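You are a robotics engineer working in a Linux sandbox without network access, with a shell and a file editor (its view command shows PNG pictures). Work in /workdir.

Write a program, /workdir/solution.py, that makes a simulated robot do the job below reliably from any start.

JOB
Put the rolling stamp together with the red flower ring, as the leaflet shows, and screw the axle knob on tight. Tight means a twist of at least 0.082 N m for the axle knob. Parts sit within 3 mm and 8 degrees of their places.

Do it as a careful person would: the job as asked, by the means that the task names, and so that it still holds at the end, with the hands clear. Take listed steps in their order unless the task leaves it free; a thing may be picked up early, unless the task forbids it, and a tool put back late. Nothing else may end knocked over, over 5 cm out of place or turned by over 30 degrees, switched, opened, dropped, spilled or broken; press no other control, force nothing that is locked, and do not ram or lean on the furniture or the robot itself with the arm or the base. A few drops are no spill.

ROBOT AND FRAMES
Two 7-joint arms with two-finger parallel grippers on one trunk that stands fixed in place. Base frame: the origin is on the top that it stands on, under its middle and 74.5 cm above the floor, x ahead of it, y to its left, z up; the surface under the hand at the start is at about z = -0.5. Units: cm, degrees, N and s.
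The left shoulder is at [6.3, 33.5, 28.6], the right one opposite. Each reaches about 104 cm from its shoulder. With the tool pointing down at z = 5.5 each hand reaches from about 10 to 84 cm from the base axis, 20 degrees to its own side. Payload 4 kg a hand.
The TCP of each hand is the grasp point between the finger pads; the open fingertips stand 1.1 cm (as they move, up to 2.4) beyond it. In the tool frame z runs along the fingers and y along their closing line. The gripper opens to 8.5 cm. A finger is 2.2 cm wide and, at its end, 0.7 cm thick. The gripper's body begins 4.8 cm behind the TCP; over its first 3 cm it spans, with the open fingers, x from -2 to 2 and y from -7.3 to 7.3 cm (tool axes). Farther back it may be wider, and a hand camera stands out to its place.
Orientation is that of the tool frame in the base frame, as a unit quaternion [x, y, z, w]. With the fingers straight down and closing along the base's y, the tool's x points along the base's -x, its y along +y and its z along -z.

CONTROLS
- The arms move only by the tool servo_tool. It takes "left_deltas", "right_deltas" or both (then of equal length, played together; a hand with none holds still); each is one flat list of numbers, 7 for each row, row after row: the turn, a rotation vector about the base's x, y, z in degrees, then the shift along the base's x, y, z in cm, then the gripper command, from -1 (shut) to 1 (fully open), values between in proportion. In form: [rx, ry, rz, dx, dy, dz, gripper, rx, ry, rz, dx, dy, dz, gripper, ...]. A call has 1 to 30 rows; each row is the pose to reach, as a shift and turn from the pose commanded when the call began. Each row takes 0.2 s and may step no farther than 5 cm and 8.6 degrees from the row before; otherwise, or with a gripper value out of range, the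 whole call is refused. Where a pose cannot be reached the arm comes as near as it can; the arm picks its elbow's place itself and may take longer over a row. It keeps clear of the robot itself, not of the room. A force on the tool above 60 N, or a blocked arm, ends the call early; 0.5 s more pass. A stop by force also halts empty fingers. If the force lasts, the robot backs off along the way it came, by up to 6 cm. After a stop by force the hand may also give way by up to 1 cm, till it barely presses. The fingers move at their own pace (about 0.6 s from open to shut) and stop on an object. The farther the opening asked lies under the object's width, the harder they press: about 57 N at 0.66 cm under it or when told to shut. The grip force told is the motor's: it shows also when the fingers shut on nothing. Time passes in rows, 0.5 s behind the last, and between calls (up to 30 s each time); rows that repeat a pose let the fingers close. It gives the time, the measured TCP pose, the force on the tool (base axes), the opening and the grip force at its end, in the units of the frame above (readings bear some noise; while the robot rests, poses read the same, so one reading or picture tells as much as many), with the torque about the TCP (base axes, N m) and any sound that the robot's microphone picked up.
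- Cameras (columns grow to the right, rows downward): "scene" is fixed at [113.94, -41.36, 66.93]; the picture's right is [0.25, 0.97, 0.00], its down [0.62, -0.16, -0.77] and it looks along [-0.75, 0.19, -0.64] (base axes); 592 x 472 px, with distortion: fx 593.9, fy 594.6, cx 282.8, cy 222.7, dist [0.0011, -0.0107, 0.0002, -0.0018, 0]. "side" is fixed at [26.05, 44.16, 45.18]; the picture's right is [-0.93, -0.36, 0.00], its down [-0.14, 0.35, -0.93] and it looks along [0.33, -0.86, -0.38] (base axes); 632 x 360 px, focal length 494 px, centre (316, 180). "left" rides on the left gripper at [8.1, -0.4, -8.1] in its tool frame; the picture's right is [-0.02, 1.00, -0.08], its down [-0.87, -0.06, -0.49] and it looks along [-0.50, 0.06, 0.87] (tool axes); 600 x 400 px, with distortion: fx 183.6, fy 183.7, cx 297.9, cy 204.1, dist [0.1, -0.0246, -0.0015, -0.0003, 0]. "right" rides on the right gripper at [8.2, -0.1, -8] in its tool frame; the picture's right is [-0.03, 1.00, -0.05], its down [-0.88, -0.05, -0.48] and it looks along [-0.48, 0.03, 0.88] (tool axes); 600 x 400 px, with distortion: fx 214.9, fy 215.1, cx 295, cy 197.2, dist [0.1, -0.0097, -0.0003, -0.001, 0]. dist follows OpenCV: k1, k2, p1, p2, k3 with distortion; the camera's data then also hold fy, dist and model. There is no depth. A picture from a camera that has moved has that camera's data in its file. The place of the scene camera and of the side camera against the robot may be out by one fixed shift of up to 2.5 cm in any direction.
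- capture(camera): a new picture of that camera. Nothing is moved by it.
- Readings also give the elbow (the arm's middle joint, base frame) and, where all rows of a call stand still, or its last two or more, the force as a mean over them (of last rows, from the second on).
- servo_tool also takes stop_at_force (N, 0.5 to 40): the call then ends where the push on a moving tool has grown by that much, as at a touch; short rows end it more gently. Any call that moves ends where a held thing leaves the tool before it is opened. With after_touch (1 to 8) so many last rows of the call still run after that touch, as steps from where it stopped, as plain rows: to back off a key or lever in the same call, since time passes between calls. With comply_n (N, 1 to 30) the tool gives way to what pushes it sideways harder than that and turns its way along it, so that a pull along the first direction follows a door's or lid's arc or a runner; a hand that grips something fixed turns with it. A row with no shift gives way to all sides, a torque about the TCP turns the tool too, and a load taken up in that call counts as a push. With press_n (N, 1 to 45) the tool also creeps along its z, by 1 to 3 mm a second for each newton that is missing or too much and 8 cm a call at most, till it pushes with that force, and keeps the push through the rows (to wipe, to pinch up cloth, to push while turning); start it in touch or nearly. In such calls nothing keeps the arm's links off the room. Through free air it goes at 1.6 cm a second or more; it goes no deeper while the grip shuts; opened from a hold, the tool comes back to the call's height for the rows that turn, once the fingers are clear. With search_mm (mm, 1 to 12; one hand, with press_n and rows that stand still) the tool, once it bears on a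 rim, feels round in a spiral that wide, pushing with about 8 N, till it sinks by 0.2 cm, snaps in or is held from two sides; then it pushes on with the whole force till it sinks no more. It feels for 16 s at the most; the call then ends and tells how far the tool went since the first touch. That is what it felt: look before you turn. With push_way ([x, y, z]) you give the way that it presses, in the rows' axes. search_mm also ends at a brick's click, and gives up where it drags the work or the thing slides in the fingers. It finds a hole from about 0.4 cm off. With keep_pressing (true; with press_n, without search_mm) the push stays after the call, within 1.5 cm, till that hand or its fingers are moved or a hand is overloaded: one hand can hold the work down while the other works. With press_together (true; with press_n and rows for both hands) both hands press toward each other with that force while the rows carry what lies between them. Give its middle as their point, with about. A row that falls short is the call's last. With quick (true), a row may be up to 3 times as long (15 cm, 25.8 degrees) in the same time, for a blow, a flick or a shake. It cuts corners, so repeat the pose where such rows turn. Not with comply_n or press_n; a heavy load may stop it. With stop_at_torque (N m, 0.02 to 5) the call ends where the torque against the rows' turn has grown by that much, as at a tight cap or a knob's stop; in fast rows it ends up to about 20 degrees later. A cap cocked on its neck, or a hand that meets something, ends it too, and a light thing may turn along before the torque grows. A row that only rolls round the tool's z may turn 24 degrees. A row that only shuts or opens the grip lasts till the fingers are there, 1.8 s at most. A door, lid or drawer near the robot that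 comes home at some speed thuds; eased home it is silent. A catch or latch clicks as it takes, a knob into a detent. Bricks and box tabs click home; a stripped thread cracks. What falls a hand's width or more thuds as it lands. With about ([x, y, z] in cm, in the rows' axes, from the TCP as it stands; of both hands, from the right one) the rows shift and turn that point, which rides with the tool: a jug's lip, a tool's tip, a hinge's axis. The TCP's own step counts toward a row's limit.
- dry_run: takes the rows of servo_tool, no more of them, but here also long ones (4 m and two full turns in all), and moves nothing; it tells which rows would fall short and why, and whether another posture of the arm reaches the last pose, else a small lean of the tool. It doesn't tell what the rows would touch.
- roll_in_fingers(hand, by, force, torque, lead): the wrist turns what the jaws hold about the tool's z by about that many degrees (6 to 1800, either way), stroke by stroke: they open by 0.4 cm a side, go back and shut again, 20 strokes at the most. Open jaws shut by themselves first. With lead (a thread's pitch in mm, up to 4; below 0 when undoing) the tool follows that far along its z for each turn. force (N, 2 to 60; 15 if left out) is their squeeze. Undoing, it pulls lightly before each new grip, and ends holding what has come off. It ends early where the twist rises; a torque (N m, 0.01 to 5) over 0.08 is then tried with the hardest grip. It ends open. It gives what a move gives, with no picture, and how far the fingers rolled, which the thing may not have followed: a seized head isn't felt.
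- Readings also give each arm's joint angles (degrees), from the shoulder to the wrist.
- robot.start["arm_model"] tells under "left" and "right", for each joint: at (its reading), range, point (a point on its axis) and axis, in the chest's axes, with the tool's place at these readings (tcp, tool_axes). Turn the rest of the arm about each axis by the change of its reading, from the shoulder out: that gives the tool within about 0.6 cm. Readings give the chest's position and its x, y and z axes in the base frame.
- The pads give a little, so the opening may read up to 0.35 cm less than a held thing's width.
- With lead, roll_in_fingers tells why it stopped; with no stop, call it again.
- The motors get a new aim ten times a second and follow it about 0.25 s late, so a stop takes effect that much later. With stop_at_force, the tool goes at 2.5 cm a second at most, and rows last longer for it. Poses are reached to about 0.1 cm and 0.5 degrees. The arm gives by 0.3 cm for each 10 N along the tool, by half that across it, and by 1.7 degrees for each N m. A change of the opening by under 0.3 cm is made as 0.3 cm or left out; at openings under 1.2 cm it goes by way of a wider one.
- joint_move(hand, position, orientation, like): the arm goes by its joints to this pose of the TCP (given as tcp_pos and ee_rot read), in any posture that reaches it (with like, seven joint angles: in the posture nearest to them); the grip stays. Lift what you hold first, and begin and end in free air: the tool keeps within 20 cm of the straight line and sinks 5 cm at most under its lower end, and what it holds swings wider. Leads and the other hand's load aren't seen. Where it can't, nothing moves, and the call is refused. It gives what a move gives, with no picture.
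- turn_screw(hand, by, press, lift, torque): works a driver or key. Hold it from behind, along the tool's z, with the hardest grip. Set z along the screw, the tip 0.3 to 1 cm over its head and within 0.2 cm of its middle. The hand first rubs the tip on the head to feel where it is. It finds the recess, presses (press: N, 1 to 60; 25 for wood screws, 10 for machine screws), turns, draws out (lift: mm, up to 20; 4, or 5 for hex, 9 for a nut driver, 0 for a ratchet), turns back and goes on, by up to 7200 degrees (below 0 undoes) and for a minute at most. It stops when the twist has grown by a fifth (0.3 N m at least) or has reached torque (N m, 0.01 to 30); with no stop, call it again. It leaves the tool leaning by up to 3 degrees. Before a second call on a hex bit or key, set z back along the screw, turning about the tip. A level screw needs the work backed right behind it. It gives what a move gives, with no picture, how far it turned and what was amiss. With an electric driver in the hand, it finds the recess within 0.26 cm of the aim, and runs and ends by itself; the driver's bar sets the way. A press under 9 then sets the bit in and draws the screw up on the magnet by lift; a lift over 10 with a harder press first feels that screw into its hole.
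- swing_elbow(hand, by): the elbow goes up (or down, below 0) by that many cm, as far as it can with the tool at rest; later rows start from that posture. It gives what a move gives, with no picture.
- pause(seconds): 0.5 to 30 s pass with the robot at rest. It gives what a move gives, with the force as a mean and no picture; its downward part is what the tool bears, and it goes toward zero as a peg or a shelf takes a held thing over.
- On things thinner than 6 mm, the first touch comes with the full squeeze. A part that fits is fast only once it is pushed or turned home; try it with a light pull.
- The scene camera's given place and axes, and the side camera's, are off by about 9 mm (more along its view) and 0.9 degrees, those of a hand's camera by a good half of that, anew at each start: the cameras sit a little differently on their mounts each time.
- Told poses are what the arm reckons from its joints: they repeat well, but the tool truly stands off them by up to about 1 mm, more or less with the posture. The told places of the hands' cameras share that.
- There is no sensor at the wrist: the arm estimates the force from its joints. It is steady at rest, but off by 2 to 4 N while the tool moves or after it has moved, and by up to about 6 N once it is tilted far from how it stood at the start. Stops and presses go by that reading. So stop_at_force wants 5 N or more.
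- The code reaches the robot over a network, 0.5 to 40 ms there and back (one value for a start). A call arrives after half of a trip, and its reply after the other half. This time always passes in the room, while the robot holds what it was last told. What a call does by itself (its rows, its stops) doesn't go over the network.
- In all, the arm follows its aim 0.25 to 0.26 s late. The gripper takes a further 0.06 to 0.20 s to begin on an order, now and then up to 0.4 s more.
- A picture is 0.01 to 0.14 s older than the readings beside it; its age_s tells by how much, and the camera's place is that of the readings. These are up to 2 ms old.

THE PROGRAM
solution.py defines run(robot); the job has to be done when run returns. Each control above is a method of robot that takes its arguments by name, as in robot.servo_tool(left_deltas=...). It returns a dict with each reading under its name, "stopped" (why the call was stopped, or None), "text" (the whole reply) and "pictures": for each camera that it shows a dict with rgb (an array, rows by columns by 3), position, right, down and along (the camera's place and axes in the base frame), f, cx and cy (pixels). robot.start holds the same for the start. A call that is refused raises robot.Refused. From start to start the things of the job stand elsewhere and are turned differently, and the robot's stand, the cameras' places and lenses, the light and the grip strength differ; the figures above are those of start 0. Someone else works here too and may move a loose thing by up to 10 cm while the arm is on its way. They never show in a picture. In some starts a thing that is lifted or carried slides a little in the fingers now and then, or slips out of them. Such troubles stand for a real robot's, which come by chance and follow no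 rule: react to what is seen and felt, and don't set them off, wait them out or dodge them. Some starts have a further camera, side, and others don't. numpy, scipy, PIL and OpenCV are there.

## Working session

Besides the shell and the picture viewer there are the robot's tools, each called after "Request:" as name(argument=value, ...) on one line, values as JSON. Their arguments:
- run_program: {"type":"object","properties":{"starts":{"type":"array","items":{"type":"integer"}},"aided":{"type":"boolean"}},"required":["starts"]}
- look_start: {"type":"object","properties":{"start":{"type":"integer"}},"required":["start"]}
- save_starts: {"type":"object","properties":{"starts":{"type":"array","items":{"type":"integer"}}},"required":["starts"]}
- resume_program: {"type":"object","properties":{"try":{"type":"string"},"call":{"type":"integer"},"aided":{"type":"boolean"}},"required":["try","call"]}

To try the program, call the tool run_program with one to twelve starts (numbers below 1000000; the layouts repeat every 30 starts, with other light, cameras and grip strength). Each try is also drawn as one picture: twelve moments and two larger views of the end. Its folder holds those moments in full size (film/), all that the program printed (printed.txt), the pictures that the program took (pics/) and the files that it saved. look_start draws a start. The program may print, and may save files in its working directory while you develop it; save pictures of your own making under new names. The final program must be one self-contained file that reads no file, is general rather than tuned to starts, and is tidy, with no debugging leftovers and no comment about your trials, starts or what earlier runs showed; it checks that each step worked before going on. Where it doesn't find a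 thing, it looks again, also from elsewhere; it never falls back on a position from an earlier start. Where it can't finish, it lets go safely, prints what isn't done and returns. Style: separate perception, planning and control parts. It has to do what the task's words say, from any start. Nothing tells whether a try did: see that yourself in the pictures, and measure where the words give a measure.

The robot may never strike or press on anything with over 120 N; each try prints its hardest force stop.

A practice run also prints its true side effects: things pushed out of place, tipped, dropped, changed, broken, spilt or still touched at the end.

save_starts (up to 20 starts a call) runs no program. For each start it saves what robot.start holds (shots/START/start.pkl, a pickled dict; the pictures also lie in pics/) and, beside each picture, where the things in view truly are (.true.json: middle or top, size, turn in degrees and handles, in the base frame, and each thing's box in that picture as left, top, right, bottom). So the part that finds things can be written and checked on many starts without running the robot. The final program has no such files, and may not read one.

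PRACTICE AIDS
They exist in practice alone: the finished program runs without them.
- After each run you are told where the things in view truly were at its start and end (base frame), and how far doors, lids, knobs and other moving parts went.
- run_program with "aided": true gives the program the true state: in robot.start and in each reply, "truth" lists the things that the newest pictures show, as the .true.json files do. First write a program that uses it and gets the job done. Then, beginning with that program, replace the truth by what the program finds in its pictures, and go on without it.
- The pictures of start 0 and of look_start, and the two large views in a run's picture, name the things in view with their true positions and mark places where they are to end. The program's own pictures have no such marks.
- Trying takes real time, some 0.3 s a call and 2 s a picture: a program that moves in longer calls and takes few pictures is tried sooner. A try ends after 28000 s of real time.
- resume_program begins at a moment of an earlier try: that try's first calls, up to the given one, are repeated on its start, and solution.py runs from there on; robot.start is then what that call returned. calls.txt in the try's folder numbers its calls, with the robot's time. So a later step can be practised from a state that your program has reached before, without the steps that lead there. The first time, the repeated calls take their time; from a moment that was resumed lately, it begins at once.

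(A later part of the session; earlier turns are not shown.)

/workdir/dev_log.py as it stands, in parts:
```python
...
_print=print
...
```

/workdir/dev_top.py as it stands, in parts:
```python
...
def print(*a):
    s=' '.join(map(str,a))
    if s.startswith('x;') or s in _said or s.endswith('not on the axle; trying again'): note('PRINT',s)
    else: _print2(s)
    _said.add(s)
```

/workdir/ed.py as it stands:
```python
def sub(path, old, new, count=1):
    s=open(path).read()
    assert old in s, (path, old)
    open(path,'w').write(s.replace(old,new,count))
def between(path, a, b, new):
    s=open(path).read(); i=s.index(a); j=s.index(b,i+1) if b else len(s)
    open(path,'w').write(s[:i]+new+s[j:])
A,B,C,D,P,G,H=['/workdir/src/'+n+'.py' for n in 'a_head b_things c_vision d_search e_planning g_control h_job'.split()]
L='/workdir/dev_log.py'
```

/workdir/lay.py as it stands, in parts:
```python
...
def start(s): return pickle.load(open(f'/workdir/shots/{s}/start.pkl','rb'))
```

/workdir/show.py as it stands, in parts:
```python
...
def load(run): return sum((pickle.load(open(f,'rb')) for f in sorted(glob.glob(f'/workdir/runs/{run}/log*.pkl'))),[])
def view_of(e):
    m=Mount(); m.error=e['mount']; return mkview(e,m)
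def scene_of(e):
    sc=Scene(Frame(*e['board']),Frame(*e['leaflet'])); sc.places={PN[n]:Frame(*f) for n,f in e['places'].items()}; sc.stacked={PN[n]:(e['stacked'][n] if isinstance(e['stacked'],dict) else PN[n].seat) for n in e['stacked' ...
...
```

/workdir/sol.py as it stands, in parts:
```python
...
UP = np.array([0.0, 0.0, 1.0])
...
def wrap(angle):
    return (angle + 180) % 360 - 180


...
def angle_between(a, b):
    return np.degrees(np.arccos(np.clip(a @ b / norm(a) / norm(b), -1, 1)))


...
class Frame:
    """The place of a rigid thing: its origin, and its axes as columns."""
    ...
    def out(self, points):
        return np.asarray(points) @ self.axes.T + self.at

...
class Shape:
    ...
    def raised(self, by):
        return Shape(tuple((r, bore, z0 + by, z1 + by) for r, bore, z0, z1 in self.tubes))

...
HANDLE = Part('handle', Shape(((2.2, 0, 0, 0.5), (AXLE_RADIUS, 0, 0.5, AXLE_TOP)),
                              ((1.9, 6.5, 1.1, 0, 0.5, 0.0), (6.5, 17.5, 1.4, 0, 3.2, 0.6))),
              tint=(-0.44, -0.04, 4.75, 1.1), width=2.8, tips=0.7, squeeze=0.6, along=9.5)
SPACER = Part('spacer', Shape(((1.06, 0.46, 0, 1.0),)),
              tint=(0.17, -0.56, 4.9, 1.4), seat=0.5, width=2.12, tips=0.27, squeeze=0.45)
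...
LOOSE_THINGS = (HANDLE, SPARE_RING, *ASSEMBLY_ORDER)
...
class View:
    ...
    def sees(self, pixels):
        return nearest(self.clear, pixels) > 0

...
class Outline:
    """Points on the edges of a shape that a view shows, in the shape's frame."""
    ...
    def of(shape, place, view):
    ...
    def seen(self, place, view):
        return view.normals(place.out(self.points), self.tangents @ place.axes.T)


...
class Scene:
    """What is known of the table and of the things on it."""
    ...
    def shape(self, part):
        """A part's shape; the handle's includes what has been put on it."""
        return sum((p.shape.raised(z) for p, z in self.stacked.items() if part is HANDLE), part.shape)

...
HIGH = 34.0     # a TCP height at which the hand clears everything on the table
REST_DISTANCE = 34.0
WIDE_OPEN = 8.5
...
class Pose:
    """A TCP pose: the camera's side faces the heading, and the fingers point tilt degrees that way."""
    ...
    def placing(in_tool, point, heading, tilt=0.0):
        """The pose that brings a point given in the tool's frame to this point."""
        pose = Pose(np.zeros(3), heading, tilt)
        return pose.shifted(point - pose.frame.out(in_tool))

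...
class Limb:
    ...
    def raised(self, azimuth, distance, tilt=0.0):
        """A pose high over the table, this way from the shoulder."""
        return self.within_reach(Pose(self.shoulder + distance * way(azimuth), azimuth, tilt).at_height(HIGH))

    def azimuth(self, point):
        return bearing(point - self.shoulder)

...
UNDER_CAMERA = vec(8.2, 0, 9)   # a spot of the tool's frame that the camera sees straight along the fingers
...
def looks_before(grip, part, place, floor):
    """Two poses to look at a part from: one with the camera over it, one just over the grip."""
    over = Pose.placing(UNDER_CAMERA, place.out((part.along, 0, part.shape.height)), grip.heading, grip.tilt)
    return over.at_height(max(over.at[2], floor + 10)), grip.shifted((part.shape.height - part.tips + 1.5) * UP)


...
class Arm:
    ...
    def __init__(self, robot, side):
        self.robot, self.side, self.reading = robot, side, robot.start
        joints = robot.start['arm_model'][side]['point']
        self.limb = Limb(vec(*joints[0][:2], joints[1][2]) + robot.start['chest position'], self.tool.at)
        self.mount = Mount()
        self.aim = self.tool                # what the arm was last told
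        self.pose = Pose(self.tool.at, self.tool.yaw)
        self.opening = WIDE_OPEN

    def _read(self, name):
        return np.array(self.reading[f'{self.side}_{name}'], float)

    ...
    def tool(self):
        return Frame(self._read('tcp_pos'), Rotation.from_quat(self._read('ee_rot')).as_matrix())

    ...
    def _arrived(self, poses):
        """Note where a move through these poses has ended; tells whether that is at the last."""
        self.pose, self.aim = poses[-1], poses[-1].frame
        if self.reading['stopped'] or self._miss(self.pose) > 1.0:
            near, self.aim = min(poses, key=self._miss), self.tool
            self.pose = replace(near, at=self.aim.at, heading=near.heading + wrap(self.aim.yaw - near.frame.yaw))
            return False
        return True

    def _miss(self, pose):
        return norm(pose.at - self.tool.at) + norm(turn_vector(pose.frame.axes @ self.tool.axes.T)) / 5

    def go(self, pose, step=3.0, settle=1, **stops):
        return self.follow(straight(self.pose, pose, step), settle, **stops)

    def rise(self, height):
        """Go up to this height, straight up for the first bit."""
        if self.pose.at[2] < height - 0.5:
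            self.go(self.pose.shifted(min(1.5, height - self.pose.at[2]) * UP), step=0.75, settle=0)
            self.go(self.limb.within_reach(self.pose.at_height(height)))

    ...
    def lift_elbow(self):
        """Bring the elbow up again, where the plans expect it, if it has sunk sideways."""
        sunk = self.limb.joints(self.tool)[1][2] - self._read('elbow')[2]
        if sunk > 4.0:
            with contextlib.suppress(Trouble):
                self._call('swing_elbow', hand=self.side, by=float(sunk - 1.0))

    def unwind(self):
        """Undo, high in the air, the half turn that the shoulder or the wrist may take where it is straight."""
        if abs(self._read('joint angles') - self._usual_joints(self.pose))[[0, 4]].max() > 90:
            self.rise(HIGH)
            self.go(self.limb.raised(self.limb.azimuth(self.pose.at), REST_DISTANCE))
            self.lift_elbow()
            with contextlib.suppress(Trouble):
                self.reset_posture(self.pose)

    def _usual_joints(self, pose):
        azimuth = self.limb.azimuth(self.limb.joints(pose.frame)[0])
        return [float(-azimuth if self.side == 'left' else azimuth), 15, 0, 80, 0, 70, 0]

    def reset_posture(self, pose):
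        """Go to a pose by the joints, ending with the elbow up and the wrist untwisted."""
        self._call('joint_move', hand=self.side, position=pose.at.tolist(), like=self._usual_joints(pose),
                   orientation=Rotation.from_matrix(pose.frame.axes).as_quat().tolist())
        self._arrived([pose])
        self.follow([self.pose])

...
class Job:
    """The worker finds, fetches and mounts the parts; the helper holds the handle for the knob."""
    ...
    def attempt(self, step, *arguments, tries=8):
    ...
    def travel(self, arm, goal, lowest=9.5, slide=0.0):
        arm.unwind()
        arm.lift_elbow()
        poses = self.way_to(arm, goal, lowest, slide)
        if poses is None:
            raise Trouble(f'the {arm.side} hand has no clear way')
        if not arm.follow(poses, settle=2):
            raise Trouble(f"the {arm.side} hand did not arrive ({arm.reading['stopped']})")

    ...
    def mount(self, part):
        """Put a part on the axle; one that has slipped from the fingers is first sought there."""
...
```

```bash
cd /workdir && export OMP_NUM_THREADS=1 && python - <<'E'
from ed import *
sub(G,'''        self.opening = WIDE_OPEN

''','''        self.opening = WIDE_OPEN
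        self.cramped = False                # whether it has fallen short of a pose with nothing in its way

''')
sub(G,'''            near, self.aim = min(poses, key=self._miss), self.tool
''','''            self.cramped |= not self.reading['stopped']
            near, self.aim = min(poses, key=self._miss), self.tool
''')
between(G,'    def unwind(','    def _usual_joints','''    def unwind(self):
        """Regain the usual posture, high in the air, if it is cramped or the shoulder or wrist has flipped."""
        flipped = abs(self._read('joint angles') - self._usual_joints(self.pose))[[0, 4]].max() > 90
        if flipped or self.cramped:
            self.rise(HIGH)
            self.go(self.limb.raised(self.limb.azimuth(self.pose.at), REST_DISTANCE))
            self.lift_elbow()
            with contextlib.suppress(Trouble):
                self.reset_posture(self.pose)
            self.cramped = False

''')
sub(H,'''did not arrive ({arm.reading['stopped']})")''','''did not arrive ({arm.reading['stopped'] or 'it fell short'})")''')
E
cat build.py; cat dev_log.py > dev_x.py; cat >> dev_x.py <<'E'

_run2=run
def run(robot):
    global OTHER_GRIPS, grip_options, ASSEMBLY_ORDER
    x,y,_=robot.start['left_tcp_pos']
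    ASSEMBLY_ORDER=ASSEMBLY_ORDER[:1]; Job.tighten_knob=lambda self:None
    if abs(x-44.5)<0.3 and abs(y-42.3)<0.3:
        OTHER_GRIPS=(); _print('flip test')
    else:
        a=(14.5,7.7,14.5,12.0)[int(x*100)%4]; _print('along',a); _g=grip_options
        grip_options=lambda limb,part,*r:[o for o in _g(limb,part,*r) if part is not HANDLE or o[3]==a]
    _run2(robot)
E
python build.py dev_x.py; for d in runs/05[2]_* runs/04[5]_*; do grep -q "'station', 'take'" $d/trace.txt && echo -n "$d "; done
```

```text
import glob,sys
def source(upto='z'):
    return ''.join(open(f).read() for f in sorted(glob.glob('/workdir/src/[a-z]_*.py')) if f.split('/')[-1][0]<=upto)
if __name__=='__main__':
    s=source()
    if len(sys.argv)>1: s+=''.join('\n\n'+open('/workdir/'+a).read() for a in sys.argv[1:])
    open('/workdir/solution.py','w').write(s); open('/workdir/sol.py','w').write(source())
runs/052_start313 runs/052_start323 runs/052_start384 runs/052_start398 runs/052_start400 runs/052_start411 runs/052_start414 runs/052_start564 runs/045_start158 runs/045_start160 runs/045_start161 runs/045_start163 runs/045_start165 runs/045_start166 runs/045_start167 runs/045_start168 
```

Request:
run_program(starts=[135,313,323,398,400,158,160,161], aided=true)

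```text
start 135: the program ran to its end; ended at 175 s after 79 calls; force stops 0; side effects: none; picture: runs/058_start135/film.png
truly, at the start (base frame, cm): roller handle middle [64.0, 12.8, 4.0], turned 17.0 degrees; spacer middle [84.8, 15.1, 1.2], turned -123.0 degrees; roller drum middle [50.4, 29.7, 2.2], turned -48.0 degrees; flower ring middle [61.1, 22.5, 2.0], turned 142.0 degrees; side disc middle [45.9, 11.0, 1.3], turned 125.0 degrees; axle knob middle [53.7, 4.7, 1.3], turned -167.0 degrees; rolling stamp leaflet middle [60.4, -10.5, 13.2], turned -179.0 degrees; project board middle [62.4, 16.6, 0.3], turned 178.0 degrees
truly, at the end (base frame, cm): roller handle middle [68.8, 18.5, 4.0], turned -103.0 degrees; spacer middle [70.5, 26.0, 1.7], turned -94.0 degrees; roller drum middle [50.4, 29.7, 2.2], turned -48.0 degrees; flower ring middle [61.1, 22.5, 2.0], turned 142.0 degrees; side disc middle [45.9, 11.0, 1.3], turned 125.0 degrees; axle knob middle [53.7, 4.7, 1.3], turned -167.0 degrees; rolling stamp leaflet middle [60.4, -10.5, 13.2], turned -179.0 degrees
flip test
calls 79 pics 21 clock 174.7 real 315

start 313: the program ran to its end; ended at 836 s after 476 calls; force stops 0; side effects: none; picture: runs/058_start313/film.png
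truly, at the start (base frame, cm): roller handle middle [25.4, 51.2, 3.9], turned -147.0 degrees; spacer middle [60.8, 63.5, 1.0], turned -123.0 degrees; roller drum middle [32.5, 41.1, 2.1], turned -97.0 degrees; flower ring middle [43.1, 34.8, 1.9], turned -48.0 degrees; side disc middle [22.3, 40.2, 1.1], turned 91.0 degrees; axle knob middle [32.3, 29.9, 1.2], turned -4.0 degrees; rolling stamp leaflet middle [55.5, 15.4, 13.1], turned -150.0 degrees; dot ring middle [58.6, 47.6, 1.9], turned -153.0 degrees; project board middle [40.2, 46.0, 0.2], turned -153.0 degrees
truly, at the end (base frame, cm): roller handle middle [25.4, 51.2, 3.9], turned -147.0 degrees; spacer middle [60.8, 63.5, 1.0], turned -123.0 degrees; roller drum middle [32.5, 41.1, 2.1], turned -97.0 degrees; flower ring middle [43.1, 34.8, 1.9], turned -48.0 degrees; side disc middle [22.3, 40.2, 1.1], turned 91.0 degrees; axle knob middle [32.3, 29.9, 1.2], turned -4.0 degrees; project board middle [40.2, 46.0, 0.2], turned -153.0 degrees; dot ring middle [58.6, 47.6, 1.9], turned -153.0 degrees; rolling stamp leaflet middle [55.5, 15.4, 13.1], turned -150.0 degrees
along 14.5
the handle is not where it is seen; trying again
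the handle is not where it is seen; trying again
the handle is not where it is seen; trying again
the handle is not where it is seen; trying again
the handle is not where it is seen; trying again
the handle is not where it is seen; trying again
the handle is not where it is seen; trying again
the handle is not where it is seen. Not done: putting on the spacer, screwing the axle knob tight.
calls 476 pics 210 clock 836.4 real 741

start 323: the program ran to its end; ended at 165 s after 67 calls; force stops 0; side effects: none; picture: runs/058_start323/film.png
truly, at the start (base frame, cm): roller handle middle [46.7, 45.0, 3.4], turned 99.0 degrees; spacer middle [50.5, 52.1, 0.5], turned 18.0 degrees; roller drum middle [27.3, 38.9, 1.6], turned 88.0 degrees; flower ring middle [61.8, 62.6, 1.3], turned -36.0 degrees; side disc middle [55.5, 35.9, 0.6], turned -66.0 degrees; axle knob middle [21.1, 30.0, 0.7], turned 90.0 degrees; rolling stamp leaflet middle [64.5, 16.4, 12.6], turned -157.0 degrees; project board middle [45.6, 40.3, -0.3], turned -150.0 degrees; dot ring middle [63.8, 42.8, 1.3], turned -150.0 degrees
truly, at the end (base frame, cm): roller handle middle [42.7, 30.6, 3.4], turned -127.0 degrees; spacer middle [47.3, 36.7, 1.0], turned -4.0 degrees; roller drum middle [27.3, 38.9, 1.6], turned 88.0 degrees; flower ring middle [61.8, 62.6, 1.3], turned -36.0 degrees; side disc middle [55.5, 35.9, 0.6], turned -66.0 degrees; axle knob middle [21.1, 30.0, 0.7], turned 90.0 degrees; project board middle [45.6, 40.3, -0.3], turned -150.0 degrees; dot ring middle [63.8, 42.8, 1.3], turned -150.0 degrees
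along 14.5
calls 67 pics 18 clock 165.4 real 295

start 398: the program ran to its end; ended at 161 s after 66 calls; force stops 0; side effects: none; picture: runs/058_start398/film.png
truly, at the start (base frame, cm): roller handle middle [79.3, -29.4, 3.5], turned 153.0 degrees; spacer middle [45.9, -32.3, 0.7], turned 49.0 degrees; roller drum middle [74.0, -42.5, 1.7], turned 10.0 degrees; flower ring middle [56.3, -11.2, 1.5], turned 159.0 degrees; side disc middle [49.6, -21.4, 0.8], turned -139.0 degrees; axle knob middle [34.3, -10.4, 0.8], turned 91.0 degrees; rolling stamp leaflet middle [41.3, -51.4, 12.8], turned 134.0 degrees; project board middle [54.8, -25.2, -0.2], turned 142.0 degrees
truly, at the end (base frame, cm): roller handle middle [66.6, -27.9, 3.5], turned 153.0 degrees; spacer middle [73.4, -31.4, 1.2], turned 67.0 degrees; roller drum middle [74.0, -42.5, 1.7], turned 10.0 degrees; flower ring middle [56.3, -11.2, 1.5], turned 159.0 degrees; side disc middle [49.6, -21.4, 0.8], turned -139.0 degrees; axle knob middle [34.3, -10.4, 0.8], turned 91.0 degrees; rolling stamp leaflet middle [41.3, -51.4, 12.8], turned 134.0 degrees
along 12.0
calls 66 pics 18 clock 161.0 real 305

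start 400: the program ran to its end; ended at 161 s after 66 calls; force stops 0; side effects: none; picture: runs/058_start400/film.png
truly, at the start (base frame, cm): roller handle middle [46.0, -15.2, 3.3], turned 22.0 degrees; spacer middle [65.6, -30.7, 0.5], turned 28.0 degrees; roller drum middle [65.1, -20.9, 1.5], turned -79.0 degrees; flower ring middle [45.2, -34.1, 1.3], turned -94.0 degrees; side disc middle [30.6, -22.3, 0.6], turned 168.0 degrees; axle knob middle [71.1, -37.7, 0.6], turned 122.0 degrees; rolling stamp leaflet middle [32.3, -48.9, 12.6], turned 134.0 degrees; project board middle [53.5, -27.2, -0.4], turned 140.0 degrees
truly, at the end (base frame, cm): roller handle middle [44.4, -15.1, 3.3], turned 37.0 degrees; spacer middle [38.2, -19.7, 1.0], turned -6.0 degrees; roller drum middle [65.1, -20.9, 1.5], turned -79.0 degrees; flower ring middle [45.2, -34.1, 1.3], turned -94.0 degrees; side disc middle [30.6, -22.3, 0.6], turned 168.0 degrees; axle knob middle [71.1, -37.7, 0.6], turned 122.0 degrees; rolling stamp leaflet middle [32.3, -48.9, 12.6], turned 134.0 degrees
along 12.0
calls 66 pics 18 clock 160.9 real 307

start 158: the program ran to its end; ended at 157 s after 66 calls; force stops 0; side effects: none; picture: runs/058_start158/film.png
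truly, at the start (base frame, cm): roller handle middle [79.3, -29.4, 3.5], turned 153.0 degrees; spacer middle [45.9, -32.3, 0.7], turned 49.0 degrees; roller drum middle [74.0, -42.5, 1.7], turned 10.0 degrees; flower ring middle [56.3, -11.2, 1.5], turned 159.0 degrees; side disc middle [49.6, -21.4, 0.8], turned -139.0 degrees; axle knob middle [34.3, -10.4, 0.8], turned 91.0 degrees; rolling stamp leaflet middle [41.3, -51.4, 12.8], turned 134.0 degrees; dot ring middle [63.8, -41.3, 1.5], turned 142.0 degrees; project board middle [54.8, -25.2, -0.2], turned 142.0 degrees
truly, at the end (base frame, cm): roller handle middle [66.8, -28.0, 3.5], turned 153.0 degrees; spacer middle [73.6, -31.4, 1.2], turned 74.0 degrees; roller drum middle [74.0, -42.5, 1.7], turned 10.0 degrees; flower ring middle [56.3, -11.2, 1.5], turned 159.0 degrees; side disc middle [49.6, -21.4, 0.8], turned -139.0 degrees; axle knob middle [34.3, -10.4, 0.8], turned 91.0 degrees; rolling stamp leaflet middle [41.3, -51.4, 12.8], turned 134.0 degrees; dot ring middle [63.8, -41.3, 1.5], turned 142.0 degrees; project board middle [54.8, -25.2, -0.2], turned 142.0 degrees
along 7.7
calls 66 pics 18 clock 157.2 real 293

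start 160: the program ran to its end; ended at 158 s after 66 calls; force stops 0; side effects: none; picture: runs/058_start160/film.png
truly, at the start (base frame, cm): roller handle middle [46.0, -15.2, 3.3], turned 22.0 degrees; spacer middle [65.6, -30.7, 0.5], turned 28.0 degrees; roller drum middle [65.1, -20.9, 1.5], turned -79.0 degrees; flower ring middle [45.2, -34.1, 1.3], turned -94.0 degrees; side disc middle [30.6, -22.3, 0.6], turned 168.0 degrees; axle knob middle [71.1, -37.7, 0.6], turned 122.0 degrees; rolling stamp leaflet middle [32.3, -48.9, 12.6], turned 133.0 degrees; dot ring middle [62.1, -43.5, 1.3], turned 140.0 degrees; project board middle [53.5, -27.2, -0.4], turned 140.0 degrees
truly, at the end (base frame, cm): roller handle middle [44.3, -15.1, 3.3], turned 37.0 degrees; spacer middle [38.3, -19.8, 1.0], turned -7.0 degrees; roller drum middle [65.1, -20.9, 1.5], turned -79.0 degrees; flower ring middle [45.2, -34.1, 1.3], turned -94.0 degrees; side disc middle [30.6, -22.3, 0.6], turned 168.0 degrees; axle knob middle [71.1, -37.7, 0.6], turned 122.0 degrees; rolling stamp leaflet middle [32.3, -48.9, 12.6], turned 133.0 degrees; dot ring middle [62.1, -43.5, 1.3], turned 140.0 degrees; project board middle [53.5, -27.2, -0.4], turned 140.0 degrees
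along 7.7
calls 66 pics 18 clock 158.3 real 304

start 161: the program ran to its end; ended at 748 s after 455 calls; force stops 0; side effects: none; picture: runs/058_start161/film.png
truly, at the start (base frame, cm): roller handle middle [60.6, -5.8, 3.8], turned -132.0 degrees; spacer middle [85.8, -18.7, 1.0], turned 36.0 degrees; roller drum middle [67.1, -22.1, 2.0], turned 153.0 degrees; flower ring middle [48.5, 2.5, 1.8], turned 110.0 degrees; side disc middle [43.6, -3.9, 1.1], turned -137.0 degrees; axle knob middle [82.8, -16.2, 1.1], turned -141.0 degrees; rolling stamp leaflet middle [41.8, -40.7, 13.0], turned 150.0 degrees; project board middle [66.0, -18.7, 0.1], turned 142.0 degrees; dot ring middle [75.1, -34.7, 1.8], turned 142.0 degrees
truly, at the end (base frame, cm): roller handle middle [60.6, -5.8, 3.8], turned -132.0 degrees; spacer middle [85.8, -18.7, 1.0], turned 36.0 degrees; roller drum middle [67.1, -22.1, 2.0], turned 153.0 degrees; flower ring middle [48.5, 2.5, 1.8], turned 110.0 degrees; side disc middle [43.6, -3.9, 1.1], turned -137.0 degrees; axle knob middle [82.8, -16.2, 1.1], turned -141.0 degrees; rolling stamp leaflet middle [41.8, -40.7, 13.0], turned 150.0 degrees; project board middle [66.0, -18.7, 0.1], turned 142.0 degrees
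along 14.5
the handle is not where it is seen; trying again
the handle is not where it is seen; trying again
the handle is not where it is seen; trying again
the handle is not where it is seen; trying again
the handle is not where it is seen; trying again
the handle is not where it is seen; trying again
the handle is not where it is seen; trying again
the handle is not where it is seen. Not done: putting on the spacer, screwing the axle knob tight.
calls 455 pics 210 clock 748.2 real 696
```

```bash
cd /workdir && sed -n 28,62p runs/058_start135/trace.txt | cut -c1-150; for s in 313 161; do sed -n 26,50p runs/058_start$s/trace.txt | cut -c1-150; done; grep -c unwind runs/058_*/trace.txt
export OMP_NUM_THREADS=1; cat > t58.py <<'E'
# shares of the handle's outline seen in the two looks of measure
from show import *
for d in sorted(glob.glob('runs/058_*')+glob.glob('runs/05[27]*')+glob.glob('runs/04[05]*')+glob.glob('runs/039*')):
    tr=open(d+'/trace.txt').read().split('\n')
    ks=[k for k,l in enumerate(tr) if l.startswith('   measure handle')][:1]
    if not ks: continue
    L=pickle.load(open(d+'/log00.pkl','rb')); byn={e['n']:i for i,e in enumerate(L)}
    n=int(tr[ks[0]-1].split()[0])
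    if n not in byn: continue
    i=byn[n]; E=L[i-1:i+1]; sc=scene_of(E[-1]); pl=sc.places[HANDLE]; sh=sc.shape(HANDLE); V=[view_of(e) for e in E]
    print(d[5:],[round(float(v.sees(Outline.of(sh,pl,v).seen(pl,v)[0]).mean()),2) for v in V],'heading',round(wrap(V[0].tool.yaw-pl.yaw)),'tilt',round(angle_between(V[0].tool.axes[:,2],-UP)),tr[ks[0]][18:])
E
python t58.py
```

```text
28 l t 94.2 ['look_from', 'travel'] [64.26, 15.06, 16.15] F [0.7, 0.2, 0.7] T -0.04 el 56.89 w 4.39 0.0  
29 pic ['station', 'take', 'locate', 'look_from']
30 l t 96.0 ['look_from', 'travel'] [72.03, 17.55, 10.88] F [-0.5, -0.3, -0.3] T 0.01 el 48.5 w 4.39 0.0  
31 pic ['station', 'take', 'locate', 'look_from']
   measure handle (array([62.95, 14.69,  0.59]), 0, array([-0.07,  0.16, -0.11]))
32 l t 98.1 ['station', 'take'] [72.01, 17.57, 5.18] F [-1.5, -0.7, 0.1] T -0.05 el 46.41 w 4.46 0.0  
33 l t 99.8 ['station', 'take'] [72.0, 17.59, 3.66] F [-0.5, -0.6, 0.1] T 0.13 el 45.81 w 4.39 0.0  
34 l t 101.3 ['close_on', 'set_jaws'] [71.98, 17.6, 3.68] F [-2.1, 0.1, 0.9] T 0.0 el 45.81 w 2.81 77.7  
35 l t 107.8 ['put_down', 'travel'] [68.37, 16.65, 6.67] F [-0.9, -0.1, -1.1] T 0.06 el 50.0 w 2.81 77.9  
36 l t 110.6 ['station', 'put_down'] [68.31, 16.75, 3.7] F [-0.9, 0.3, -0.1] T 0.15 el 48.69 w 2.81 77.7  
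37 l t 111.9 ['release', 'set_jaws'] [68.31, 16.74, 3.7] F [-0.9, -0.1, 1.2] T 0.13 el 48.69 w 3.89 0.1  
38 l t 112.8 ['release', 'rise'] [68.38, 16.69, 5.24] F [-0.4, -0.8, -0.5] T -0.11 el 49.41 w 3.89 0.0  
39 l t 114.1 ['release', 'rise'] [68.31, 16.74, 12.57] F [-0.3, -1.4, -0.5] T -0.04 el 52.3 w 3.89 0.1  
40 l t 117.7 ['look_from', 'travel'] [74.23, 17.65, 10.58] F [-0.3, 0.0, 0.3] T -0.25 el 55.59 w 3.89 0.1  
41 pic ['take_upright', 'take', 'locate', 'look_from']
42 l t 119.5 ['look_from', 'travel'] [84.48, 15.28, 5.84] F [-0.9, -0.6, -0.1] T -0.3 el 43.2 w 3.89 0.1  
43 pic ['take_upright', 'take', 'locate', 'look_from']
   measure spacer (array([84.73, 15.22,  0.59]), 0, array([-0.07,  0.12, -0.11]))
44 l t 120.5 ['take_upright', 'take'] [84.37, 15.3, 5.06] F [-0.9, 0.3, -0.1] T -0.26 el 42.99 w 3.89 0.1  
45 l t 122.2 ['take_upright', 'take'] [84.35, 15.27, 3.47] F [-1.2, -0.6, 1.0] T 0.01 el 42.2 w 3.89 0.1  
46 l t 123.7 ['close_on', 'set_jaws'] [84.36, 15.27, 3.49] F [-1.2, -0.4, 1.1] T 0.01 el 42.2 w 2.11 50.5  
47 pic ['_run_code', 'mount', 'take_upright', 'take']
   taken spacer [ 0.15 -0.62] true (array([ 0.13,  0.06, -0.08]), 0)
48 l t 127.2 ['put_down', 'travel'] [55.69, 10.53, 6.49] F [-0.9, -1.0, -1.4] T -0.13 el 61.5 w 2.08 46.8  
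49 l t 129.9 ['lay_down', 'put_down'] [55.75, 10.52, 3.95] F [-1.2, -0.7, 1.9] T -0.11 el 60.0 w 2.08 47.6 stopped in row 11 (left hand): the force on
50 l t 131.0 ['lay_down', 'put_down'] [55.76, 10.52, 3.95] F [-0.9, -0.4, 1.8] T -0.18 el 60.0 w 2.08 47.1 stopped in row 3 (left hand): the force on 
51 l t 132.1 ['release', 'set_jaws'] [55.75, 10.53, 3.94] F [-0.4, -1.2, 0.6] T -0.05 el 60.1 w 3.27 0.6  
52 l t 133.0 ['release', 'rise'] [55.75, 10.56, 5.47] F [-0.2, -0.2, -1.5] T -0.4 el 60.99 w 3.23 0.0  
53 l t 134.3 ['release', 'rise'] [55.75, 10.53, 12.59] F [-0.6, 0.0, -0.4] T -0.31 el 64.41 w 3.23 0.1  
54 l t 136.1 ['look_from', 'travel'] [48.63, 13.73, 10.56] F [-0.4, -1.6, -0.3] T -0.02 el 63.21 w 3.76 0.1  
55 pic ['take_upright', 'take', 'locate', 'look_from']
56 l t 138.1 ['look_from', 'travel'] [56.06, 10.38, 5.43] F [-1.2, -1.2, 0.9] T -0.01 el 56.89 w 3.76 0.5  
57 pic ['take_upright', 'take', 'locate', 'look_from']
   measure spacer (array([56.09, 10.38,  0.59]), 0, array([-0.11,  0.08, -0.11]))
58 l t 138.9 ['take_upright', 'take'] [56.13, 10.39, 4.71] F [-1.5, -1.1, 0.5] T 0.15 el 56.52 w 3.76 0.0  
26 pic ['_run_code', 'survey', 'look_round', 'look_from']
27 l t 70.4 ['look_from', 'travel'] [56.27, 49.44, 14.3] F [-2.5, 0.7, -1.8] T -0.17 el 62.41 w 8.51 0.1  
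28 pic ['_run_code', 'survey', 'look_round', 'look_from']
29 l t 103.5 ['look_from', 'travel'] [20.08, 47.49, 18.48] F [-1.5, 0.5, -0.5] T -0.05 el 69.81 w 4.45 0.1  
30 pic ['station', 'take', 'locate', 'look_from']
31 l t 105.1 ['look_from', 'travel'] [19.99, 47.44, 11.39] F [-1.6, 0.0, 0.5] T 0.01 el 67.61 w 4.45 0.1  
32 pic ['station', 'take', 'locate', 'look_from']
   measure handle None
33 l t 108.1 ['look_from', 'travel'] [28.52, 57.64, 16.55] F [-2.2, -0.2, -0.2] T -0.17 el 69.29 w 4.45 0.0  
34 pic ['locate', 'find_again', 'look_round', 'look_from']
35 l t 110.5 ['look_from', 'travel'] [20.39, 56.25, 12.38] F [-0.3, 0.9, -0.3] T -0.05 el 68.6 w 4.45 0.1  
36 pic ['locate', 'find_again', 'look_round', 'look_from']
37 l t 116.0 ['look_from', 'travel'] [33.56, 51.78, 16.51] F [-2.7, -0.3, 0.0] T 0.1 el 66.5 w 4.45 0.1  
38 pic ['locate', 'find_again', 'look_round', 'look_from']
39 l t 120.3 ['look_from', 'travel'] [20.02, 47.66, 18.29] F [0.8, 1.4, -2.0] T 0.08 el 69.1 w 4.45 0.1  
40 pic ['station', 'take', 'locate', 'look_from']
41 l t 121.8 ['look_from', 'travel'] [19.93, 47.6, 11.14] F [-0.9, 0.7, -0.4] T 0.1 el 66.2 w 4.45 0.2  
42 pic ['station', 'take', 'locate', 'look_from']
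   measure handle None
43 l t 124.8 ['look_from', 'travel'] [28.47, 57.63, 16.54] F [-0.8, -0.8, -1.6] T -0.18 el 69.11 w 4.45 0.0  
44 pic ['locate', 'find_again', 'look_round', 'look_from']
45 l t 127.2 ['look_from', 'travel'] [20.39, 56.16, 12.36] F [-1.3, -1.1, -0.7] T 0.02 el 68.41 w 4.45 0.0  
46 pic ['locate', 'find_again', 'look_round', 'look_from']
47 l t 132.5 ['look_from', 'travel'] [33.58, 51.77, 16.54] F [-2.5, 1.2, -0.6] T 0.1 el 62.69 w 4.45 0.0  
48 pic ['locate', 'find_again', 'look_round', 'look_from']
26 r t 62.3 ['look_from', 'travel'] [78.68, -37.34, 14.34] F [-1.1, 1.0, -2.1] T 0.04 el 49.81 w 8.51 0.1  
27 pic ['_run_code', 'survey', 'look_round', 'look_from']
28 r t 95.2 ['look_from', 'travel'] [53.83, -13.23, 16.03] F [-0.9, 1.3, -1.3] T 0.03 el 62.39 w 4.41 0.0  
29 pic ['station', 'take', 'locate', 'look_from']
30 r t 96.7 ['look_from', 'travel'] [55.99, -10.85, 10.9] F [0.1, 0.8, 0.5] T 0.09 el 58.91 w 4.41 0.1  
31 pic ['station', 'take', 'locate', 'look_from']
   measure handle None
32 r t 100.3 ['look_from', 'travel'] [62.86, 2.84, 16.36] F [-2.2, 0.3, 0.8] T 0.15 el 50.41 w 4.41 0.0  
33 pic ['locate', 'find_again', 'look_round', 'look_from']
34 r t 103.7 ['look_from', 'travel'] [55.61, -5.6, 12.26] F [-2.1, 1.6, 0.5] T -0.04 el 64.21 w 4.41 0.0  
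35 pic ['locate', 'find_again', 'look_round', 'look_from']
36 r t 107.0 ['look_from', 'travel'] [66.63, -3.96, 16.36] F [-1.6, -0.3, -0.9] T 0.01 el 48.0 w 4.41 0.1  
37 pic ['locate', 'find_again', 'look_round', 'look_from']
38 r t 110.3 ['look_from', 'travel'] [53.88, -13.25, 15.92] F [-0.9, 0.3, -0.1] T 0.04 el 60.89 w 4.41 0.0  
39 pic ['station', 'take', 'locate', 'look_from']
40 r t 111.9 ['look_from', 'travel'] [56.02, -10.88, 10.82] F [-0.8, 0.8, -0.5] T 0.1 el 57.3 w 4.41 0.1  
41 pic ['station', 'take', 'locate', 'look_from']
   measure handle None
42 r t 115.5 ['look_from', 'travel'] [62.88, 2.87, 16.35] F [-1.1, -0.3, 0.1] T 0.04 el 50.3 w 4.41 0.1  
43 pic ['locate', 'find_again', 'look_round', 'look_from']
44 r t 118.8 ['look_from', 'travel'] [55.65, -5.6, 12.22] F [-1.6, 1.9, 0.1] T 0.08 el 63.88 w 4.41 0.1  
45 pic ['locate', 'find_again', 'look_round', 'look_from']
46 r t 122.3 ['look_from', 'travel'] [66.62, -3.94, 16.38] F [-1.0, 0.6, 0.1] T 0.07 el 46.61 w 4.41 0.1  
47 pic ['locate', 'find_again', 'look_round', 'look_from']
48 r t 125.6 ['look_from', 'travel'] [53.91, -13.29, 15.97] F [-0.2, 1.0, 0.5] T 0.1 el 59.61 w 4.41 0.0  
runs/058_start135/trace.txt:0
runs/058_start158/trace.txt:0
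runs/058_start160/trace.txt:0
runs/058_start161/trace.txt:0
runs/058_start313/trace.txt:0
runs/058_start323/trace.txt:0
runs/058_start398/trace.txt:0
runs/058_start400/trace.txt:0
039_start122 [0.98, 1.0] heading 0 tilt 0 (array([35.05, 52.01,  0.15]), 0, array([ 0.17,  0.02, -0.05]))
039_start135 [0.97, 1.0] heading 0 tilt 0 (array([56.65, 10.77,  0.58]), 0, array([-0.04,  0.21, -0.12]))
039_start137 [0.75, 1.0] heading 180 tilt 0 (array([46.43, 37.31,  0.42]), 0, array([0.04, 0.02, 0.02]))
039_start138 [0.94, 1.0] heading 0 tilt 0 (array([42.49, 29.97,  0.56]), 0, array([ 0.03, -0.06, -0.04]))
039_start140 [0.92, 1.0] heading 0 tilt 0 (array([ 35.74, -31.49,  -0.04]), 0, array([ 0.03,  0.07, -0.14]))
039_start141 [0.38, 1.0] heading -180 tilt 0 (array([ 70.73, -17.75,  -0.12]), 0, array([-0.06,  0.07, -0.02]))
039_start143 [0.86, 1.0] heading 0 tilt 0 (array([4.779e+01, 3.743e+01, 1.000e-02]), 0, array([-0.1 , -0.01,  0.01]))
039_start144 [0.29, 0.97] heading -180 tilt 0 (array([ 68.89, -32.9 ,  -0.26]), 0, array([-0.04,  0.07, -0.06]))
039_start6 [0.92, 1.0] heading 0 tilt 0 (array([37.87, 46.42,  0.14]), 0, array([-0.17,  0.04, -0.06]))
039_start78 [0.93, 1.0] heading 0 tilt 0 (array([42.5 , 30.01,  0.61]), 0, array([ 0.04, -0.03,  0.01]))
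040_start145 [0.34, 1.0] heading -180 tilt 0 (array([71.41, 30.42,  0.42]), 0, array([ 0.09, -0.09,  0.02]))
040_start146 [0.9, 1.0] heading 0 tilt 0 (array([52.53, 21.55,  0.5 ]), 0, array([ 0.06,  0.04, -0.  ]))
040_start147 [1.0, 1.0] heading 0 tilt 0 (array([36.05, 26.78,  0.51]), 0, array([ 0.03, -0.04,  0.01]))
040_start148 [0.31, 1.0] heading -180 tilt 0 (array([48.76, 31.03,  0.46]), 0, array([-0.03, -0.05,  0.06]))
040_start149 [0.35, 1.0] heading 180 tilt 0 (array([53.83,  9.06,  0.48]), 0, array([-0.06, -0.03, -0.02]))
040_start151 [1.0, 1.0] heading 0 tilt 0 (array([ 48.67, -16.6 ,   0.52]), 0, array([-0.07,  0.01, -0.08]))
040_start152 [0.97, 1.0] heading 0 tilt 0 (array([34.85, 51.99,  0.14]), 0, array([-0.04,  0.  , -0.06]))
040_start157 [1.0, 1.0] heading 0 tilt 0 (array([44.98, 27.32,  0.2 ]), 0, array([ 0.12, -0.04, -0.1 ]))
045_start158 [0.27, 1.0] heading 180 tilt 10 (array([ 86.03, -32.88,   0.2 ]), 0, array([-0.09, -0.  ,  0.  ]))
045_start160 [1.0, 1.0] heading 0 tilt 0 (array([ 3.885e+01, -1.805e+01, -2.000e-02]), 0, array([-0.06,  0.01, -0.02]))
045_start161 [0.28, 0.89] heading -180 tilt 0 (array([65.65, -0.07,  0.4 ]), 0, array([-0.07,  0.04, -0.1 ]))
045_start163 [0.27, 0.74] heading 180 tilt 10 (array([31.8 , 55.39,  0.53]), 0, array([-0.01,  0.02,  0.03]))
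045_start165 [1.0, 1.0] heading 0 tilt 0 (array([56.69, 10.67,  0.69]), 0, array([ 0.01,  0.01, -0.01]))
045_start166 [0.42, 1.0] heading -180 tilt 10 (array([ 82.35, -25.78,   0.4 ]), 0, array([0.03, 0.02, 0.  ]))
045_start167 [0.48, 1.0] heading 180 tilt 0 (array([46.5 , 37.32,  0.39]), 0, array([ 0.1 ,  0.03, -0.01]))
045_start168 [0.91, 1.0] heading 0 tilt 0 (array([42.54, 29.92,  0.6 ]), 0, array([ 0.07, -0.11,  0.  ]))
052_start313 [0.39, 1.0] heading -180 tilt 10 (array([31.84, 55.37,  0.52]), 0, array([0.02, 0.01, 0.02]))
052_start323 [0.87, 1.0] heading 0 tilt 0 (array([47.87, 37.43, -0.1 ]), 0, array([-0.03, -0.02, -0.1 ]))
052_start384 [0.36, 1.0] heading 180 tilt 0 (array([ 68.93, -33.02,  -0.24]), 0, array([-0.01, -0.06, -0.04]))
052_start398 [0.48, 1.0] heading -180 tilt 10 (array([ 86.  , -32.71,   0.92]), 0, array([-0.12,  0.16,  0.72]))
052_start400 [0.93, 1.0] heading 0 tilt 0 (array([ 39.  , -18.13,  -0.04]), 0, array([ 0.09, -0.07, -0.04]))
052_start411 [0.34, 1.0] heading 180 tilt 0 (array([ 70.58, -17.68,  -0.13]), 0, array([-0.21,  0.14, -0.03]))
052_start414 [0.59, 1.0] heading -180 tilt 0 (array([ 68.94, -32.91,  -0.25]), 0, array([ 0.  ,  0.06, -0.05]))
052_start564 [0.33, 1.0] heading 180 tilt 0 (array([ 68.91, -32.93,  -0.24]), 0, array([-0.02,  0.03, -0.04]))
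057_start135 [0.97, 1.0] heading 0 tilt 0 None
057_start241 [0.93, 1.0] heading 0 tilt 0 (array([ 48.62, -16.62,   0.32]), 0, array([-0.11, -0.01, -0.28]))
057_start384 [0.37, 1.0] heading -180 tilt 0 (array([ 68.9 , -33.01,  -0.23]), 0, array([-0.03, -0.04, -0.03]))
058_start135 [0.97, 1.0] heading 0 tilt 0 (array([62.95, 14.69,  0.59]), 0, array([-0.07,  0.16, -0.11]))
058_start158 [0.27, 1.0] heading -180 tilt 10 (array([ 86.06, -32.89,   0.2 ]), 0, array([-0.06, -0.01,  0.  ]))
058_start160 [1.0, 1.0] heading 0 tilt 0 (array([ 3.885e+01, -1.805e+01, -2.000e-02]), 0, array([-0.06,  0.02, -0.02]))
058_start161 [0.28, 0.28] heading 180 tilt 0 None
058_start313 [0.36, 0.3] heading -180 tilt 20 None
058_start323 [0.87, 1.0] heading 0 tilt 0 (array([47.83, 37.43, -0.11]), 0, array([-0.07, -0.02, -0.11]))
058_start398 [0.37, 0.88] heading -180 tilt 0 (array([ 85.97, -32.71,   0.24]), 0, array([-0.15,  0.16,  0.04]))
058_start400 [0.93, 1.0] heading 0 tilt 0 (array([ 3.899e+01, -1.813e+01,  1.000e-02]), 0, array([ 0.08, -0.06,  0.01]))
```

```bash
cd /workdir && export OMP_NUM_THREADS=1 && python - <<'E'
from ed import *
sub(P,'''    over = Pose.placing(UNDER_CAMERA, place.out((part.along, 0, part.shape.height)), grip.heading, grip.tilt)
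''','''    facing_axle = abs(wrap(grip.heading - place.yaw)) > 90     # the camera sees little ahead of itself
    top = place.out((part.along / 2 if facing_axle else part.along, 0, part.shape.height))
    over = Pose.placing(UNDER_CAMERA, top, grip.heading, grip.tilt)
''')
E
python build.py; python t57.py; python - <<'E'
import sys; sys.path.insert(0,'/workdir')
from show import *
e=load('057_start135')[-1]
st=pickle.load(open(glob.glob('/workdir/shots/*/start.pkl')[0],'rb'))
fr=lambda f:'Frame(np.array(%s),np.array(%s))'%(f[0].tolist(),f[1].tolist())
am={k:{'point':np.array(v['point']).tolist()} for k,v in st['arm_model'].items() if k in('left','right')}
open('/workdir/dev_x.py','w').write(open('/workdir/dev_log.py').read()+f'''
def _run(robot):
    robot.start=dict(robot.pause(seconds=0.5)); robot.start['arm_model']={am}
    job=Job(robot); job.scene=Scene({fr(e['board'])},{fr(e['leaflet'])}); job.leaflet_doubt=1.5
    PN={{p.name:p for p in LOOSE_THINGS}}
    job.scene.places={{{', '.join('PN[%r]:%s'%(n,fr(f)) for n,f in e['places'].items())}}}
    w=job.worker; w.mount.error=np.array({e['mount'].tolist()})
    w.pose=Pose(w.tool.at,w.tool.yaw,np.degrees(np.arcsin(w.tool.axes[2,0]))); _print(w.pose,w._miss(w.pose),w._read('joint angles'))
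    w.unwind(); _print(w._read('joint angles'))
    job.attempt(job.mount,SPACER); _print('mounted')
''')
E
python build.py dev_x.py
```

```text
72 [1.8339519500732422, 1.3510706424713135]
```

Request:
resume_program(try="057_start135", call=44, aided=true)

```text
start 135: the program ran to its end; ended at 229 s after 57 calls; force stops 0; side effects: none; picture: runs/059_start135/film.png
truly, at the start (base frame, cm): roller handle middle [64.0, 12.8, 4.0], turned 17.0 degrees; spacer middle [84.8, 15.1, 1.2], turned -123.0 degrees; roller drum middle [50.4, 29.7, 2.2], turned -48.0 degrees; flower ring middle [61.1, 22.5, 2.0], turned 142.0 degrees; side disc middle [45.9, 11.0, 1.3], turned 125.0 degrees; axle knob middle [53.7, 4.7, 1.3], turned -167.0 degrees; rolling stamp leaflet middle [60.4, -10.5, 13.2], turned -179.0 degrees; project board middle [62.4, 16.6, 0.3], turned 178.0 degrees
truly, at the end (base frame, cm): roller handle middle [40.1, 17.0, 4.0], turned -115.0 degrees; spacer middle [43.4, 24.0, 1.7], turned -107.0 degrees; roller drum middle [50.4, 29.7, 2.2], turned -48.0 degrees; flower ring middle [61.1, 22.5, 2.0], turned 142.0 degrees; side disc middle [45.9, 11.0, 1.3], turned 125.0 degrees; axle knob middle [53.7, 4.7, 1.3], turned -167.0 degrees; project board middle [62.4, 16.6, 0.3], turned 178.0 degrees; rolling stamp leaflet middle [60.4, -10.5, 13.2], turned -179.0 degrees; dot ring middle [79.1, 9.1, 2.0], turned 178.0 degrees
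Pose(at=array([49.83, 11.14, 16.64]), heading=np.float64(52.87370010074563), tilt=np.float64(-0.05104168907433075)) 0.020531392470856925 [   8.9   35.3  -28.2   89.3 -161.8  -59.9   85.3]
[ 16.8   4.6 -10.2  95.8   0.6  79.7  -0.3]
mounted
calls 57 pics 11 clock 229.3 real 67
```

Request:
resume_program(try="057_start135", call=46, aided=true)

```text
start 135: the program ran to its end; ended at 231 s after 57 calls; force stops 0; side effects: none; picture: runs/060_start135/film.png
truly, at the start (base frame, cm): roller handle middle [64.0, 12.8, 4.0], turned 17.0 degrees; spacer middle [84.8, 15.1, 1.2], turned -123.0 degrees; roller drum middle [50.4, 29.7, 2.2], turned -48.0 degrees; flower ring middle [61.1, 22.5, 2.0], turned 142.0 degrees; side disc middle [45.9, 11.0, 1.3], turned 125.0 degrees; axle knob middle [53.7, 4.7, 1.3], turned -167.0 degrees; rolling stamp leaflet middle [60.4, -10.5, 13.2], turned -179.0 degrees; project board middle [62.4, 16.6, 0.3], turned 178.0 degrees
truly, at the end (base frame, cm): roller handle middle [39.8, 17.2, 4.0], turned -115.0 degrees; spacer middle [43.1, 24.1, 1.7], turned -96.0 degrees; roller drum middle [50.4, 29.7, 2.2], turned -48.0 degrees; flower ring middle [61.1, 22.5, 2.0], turned 142.0 degrees; side disc middle [45.9, 11.0, 1.3], turned 125.0 degrees; axle knob middle [53.7, 4.7, 1.3], turned -167.0 degrees; project board middle [62.4, 16.6, 0.3], turned 178.0 degrees; rolling stamp leaflet middle [60.4, -10.5, 13.2], turned -179.0 degrees; dot ring middle [79.1, 9.1, 2.0], turned 178.0 degrees
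Pose(at=array([52.22, 17.19, 16.56]), heading=np.float64(-73.16689711055282), tilt=np.float64(-0.09201466907020608)) 0.01365897955138319 [ -13.4   85.4 -117.3   88.9  -94.7 -117.4  175.5]
[  2.3   5.  -18.   95.4   1.5  79.9  -1.4]
mounted
calls 57 pics 11 clock 231.1 real 71
```

```bash
cd /workdir && cat dev_log.py > dev_x.py; cat >> dev_x.py <<'E'

_run2=run
def run(robot):
    global grip_options, ASSEMBLY_ORDER
    ASSEMBLY_ORDER=ASSEMBLY_ORDER[:1]; Job.tighten_knob=lambda self:None
    _g=grip_options
    grip_options=lambda limb,part,*r:[o for o in _g(limb,part,*r) if part is not HANDLE or o[3]==14.5]
    _run2(robot)
E
python build.py dev_x.py
```

```text
(no output)
```

Request:
run_program(starts=[313,161,158,411], aided=true)

```text
start 313: the program ran to its end; ended at 161 s after 66 calls; force stops 0; side effects: none; picture: runs/061_start313/film.png
truly, at the start (base frame, cm): roller handle middle [25.4, 51.2, 3.9], turned -147.0 degrees; spacer middle [60.8, 63.5, 1.0], turned -123.0 degrees; roller drum middle [32.5, 41.1, 2.1], turned -97.0 degrees; flower ring middle [43.1, 34.8, 1.9], turned -48.0 degrees; side disc middle [22.3, 40.2, 1.1], turned 91.0 degrees; axle knob middle [32.3, 29.9, 1.2], turned -4.0 degrees; rolling stamp leaflet middle [55.5, 15.4, 13.1], turned -150.0 degrees; dot ring middle [58.6, 47.6, 1.9], turned -153.0 degrees; project board middle [40.2, 46.0, 0.2], turned -153.0 degrees
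truly, at the end (base frame, cm): roller handle middle [45.4, 51.3, 3.9], turned -117.0 degrees; spacer middle [48.9, 58.2, 1.5], turned -135.0 degrees; roller drum middle [32.5, 41.1, 2.1], turned -97.0 degrees; flower ring middle [43.1, 34.8, 1.9], turned -48.0 degrees; side disc middle [22.3, 40.2, 1.1], turned 91.0 degrees; axle knob middle [32.3, 29.9, 1.2], turned -4.0 degrees; project board middle [40.2, 46.0, 0.2], turned -153.0 degrees; dot ring middle [58.6, 47.6, 1.9], turned -153.0 degrees; rolling stamp leaflet middle [55.5, 15.4, 13.1], turned -150.0 degrees
calls 66 pics 18 clock 161.5 real 189

start 161: the program ran to its end; ended at 172 s after 78 calls; force stops 0; side effects: none; picture: runs/061_start161/film.png
truly, at the start (base frame, cm): roller handle middle [60.6, -5.8, 3.8], turned -132.0 degrees; spacer middle [85.8, -18.7, 1.0], turned 36.0 degrees; roller drum middle [67.1, -22.1, 2.0], turned 153.0 degrees; flower ring middle [48.5, 2.5, 1.8], turned 110.0 degrees; side disc middle [43.6, -3.9, 1.1], turned -137.0 degrees; axle knob middle [82.8, -16.2, 1.1], turned -141.0 degrees; rolling stamp leaflet middle [41.8, -40.7, 13.0], turned 150.0 degrees; project board middle [66.0, -18.7, 0.1], turned 142.0 degrees; dot ring middle [75.1, -34.7, 1.8], turned 142.0 degrees
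truly, at the end (base frame, cm): roller handle middle [57.5, -8.6, 3.8], turned -162.0 degrees; spacer middle [64.9, -6.2, 1.5], turned 96.0 degrees; roller drum middle [67.1, -22.1, 2.0], turned 153.0 degrees; flower ring middle [48.5, 2.5, 1.8], turned 110.0 degrees; side disc middle [43.6, -3.9, 1.1], turned -137.0 degrees; axle knob middle [82.8, -16.2, 1.1], turned -141.0 degrees; rolling stamp leaflet middle [41.8, -40.7, 13.0], turned 150.0 degrees; project board middle [66.0, -18.7, 0.1], turned 142.0 degrees
calls 78 pics 21 clock 171.9 real 210

start 158: the program ran to its end; ended at 157 s after 66 calls; force stops 0; side effects: none; picture: runs/061_start158/film.png
truly, at the start (base frame, cm): roller handle middle [79.3, -29.4, 3.5], turned 153.0 degrees; spacer middle [45.9, -32.3, 0.7], turned 49.0 degrees; roller drum middle [74.0, -42.5, 1.7], turned 10.0 degrees; flower ring middle [56.3, -11.2, 1.5], turned 159.0 degrees; side disc middle [49.6, -21.4, 0.8], turned -139.0 degrees; axle knob middle [34.3, -10.4, 0.8], turned 91.0 degrees; rolling stamp leaflet middle [41.3, -51.4, 12.8], turned 134.0 degrees; dot ring middle [63.8, -41.3, 1.5], turned 142.0 degrees; project board middle [54.8, -25.2, -0.2], turned 142.0 degrees
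truly, at the end (base frame, cm): roller handle middle [66.7, -27.9, 3.5], turned 153.0 degrees; spacer middle [73.5, -31.4, 1.2], turned 72.0 degrees; roller drum middle [74.0, -42.5, 1.7], turned 10.0 degrees; flower ring middle [56.3, -11.2, 1.5], turned 159.0 degrees; side disc middle [49.6, -21.4, 0.8], turned -139.0 degrees; axle knob middle [34.3, -10.4, 0.8], turned 91.0 degrees; rolling stamp leaflet middle [41.3, -51.4, 12.8], turned 134.0 degrees; dot ring middle [63.8, -41.3, 1.5], turned 142.0 degrees; project board middle [54.8, -25.2, -0.2], turned 142.0 degrees
calls 66 pics 18 clock 157.3 real 191

start 411: the program ran to its end; ended at 149 s after 66 calls; force stops 0; side effects: none; picture: runs/061_start411/film.png
truly, at the start (base frame, cm): roller handle middle [63.4, -19.8, 3.3], turned -165.0 degrees; spacer middle [49.7, -10.6, 0.4], turned 68.0 degrees; roller drum middle [39.1, -19.6, 1.5], turned 25.0 degrees; flower ring middle [51.3, -28.4, 1.2], turned -4.0 degrees; side disc middle [28.5, -14.2, 0.5], turned 67.0 degrees; axle knob middle [38.0, -29.4, 0.6], turned 139.0 degrees; rolling stamp leaflet middle [29.1, -48.3, 12.5], turned 136.0 degrees; project board middle [53.3, -26.2, -0.4], turned 139.0 degrees
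truly, at the end (base frame, cm): roller handle middle [60.9, -22.2, 3.3], turned 151.0 degrees; spacer middle [67.6, -25.9, 0.9], turned 61.0 degrees; roller drum middle [39.1, -19.6, 1.5], turned 25.0 degrees; flower ring middle [51.3, -28.4, 1.2], turned -4.0 degrees; side disc middle [28.5, -14.2, 0.5], turned 67.0 degrees; axle knob middle [38.0, -29.4, 0.6], turned 139.0 degrees; rolling stamp leaflet middle [30.6, -48.1, 12.5], turned 134.0 degrees; project board middle [53.3, -26.2, -0.4], turned 139.0 degrees; dot ring middle [61.5, -42.7, 1.2], turned 139.0 degrees
calls 66 pics 18 clock 149.3 real 175
```

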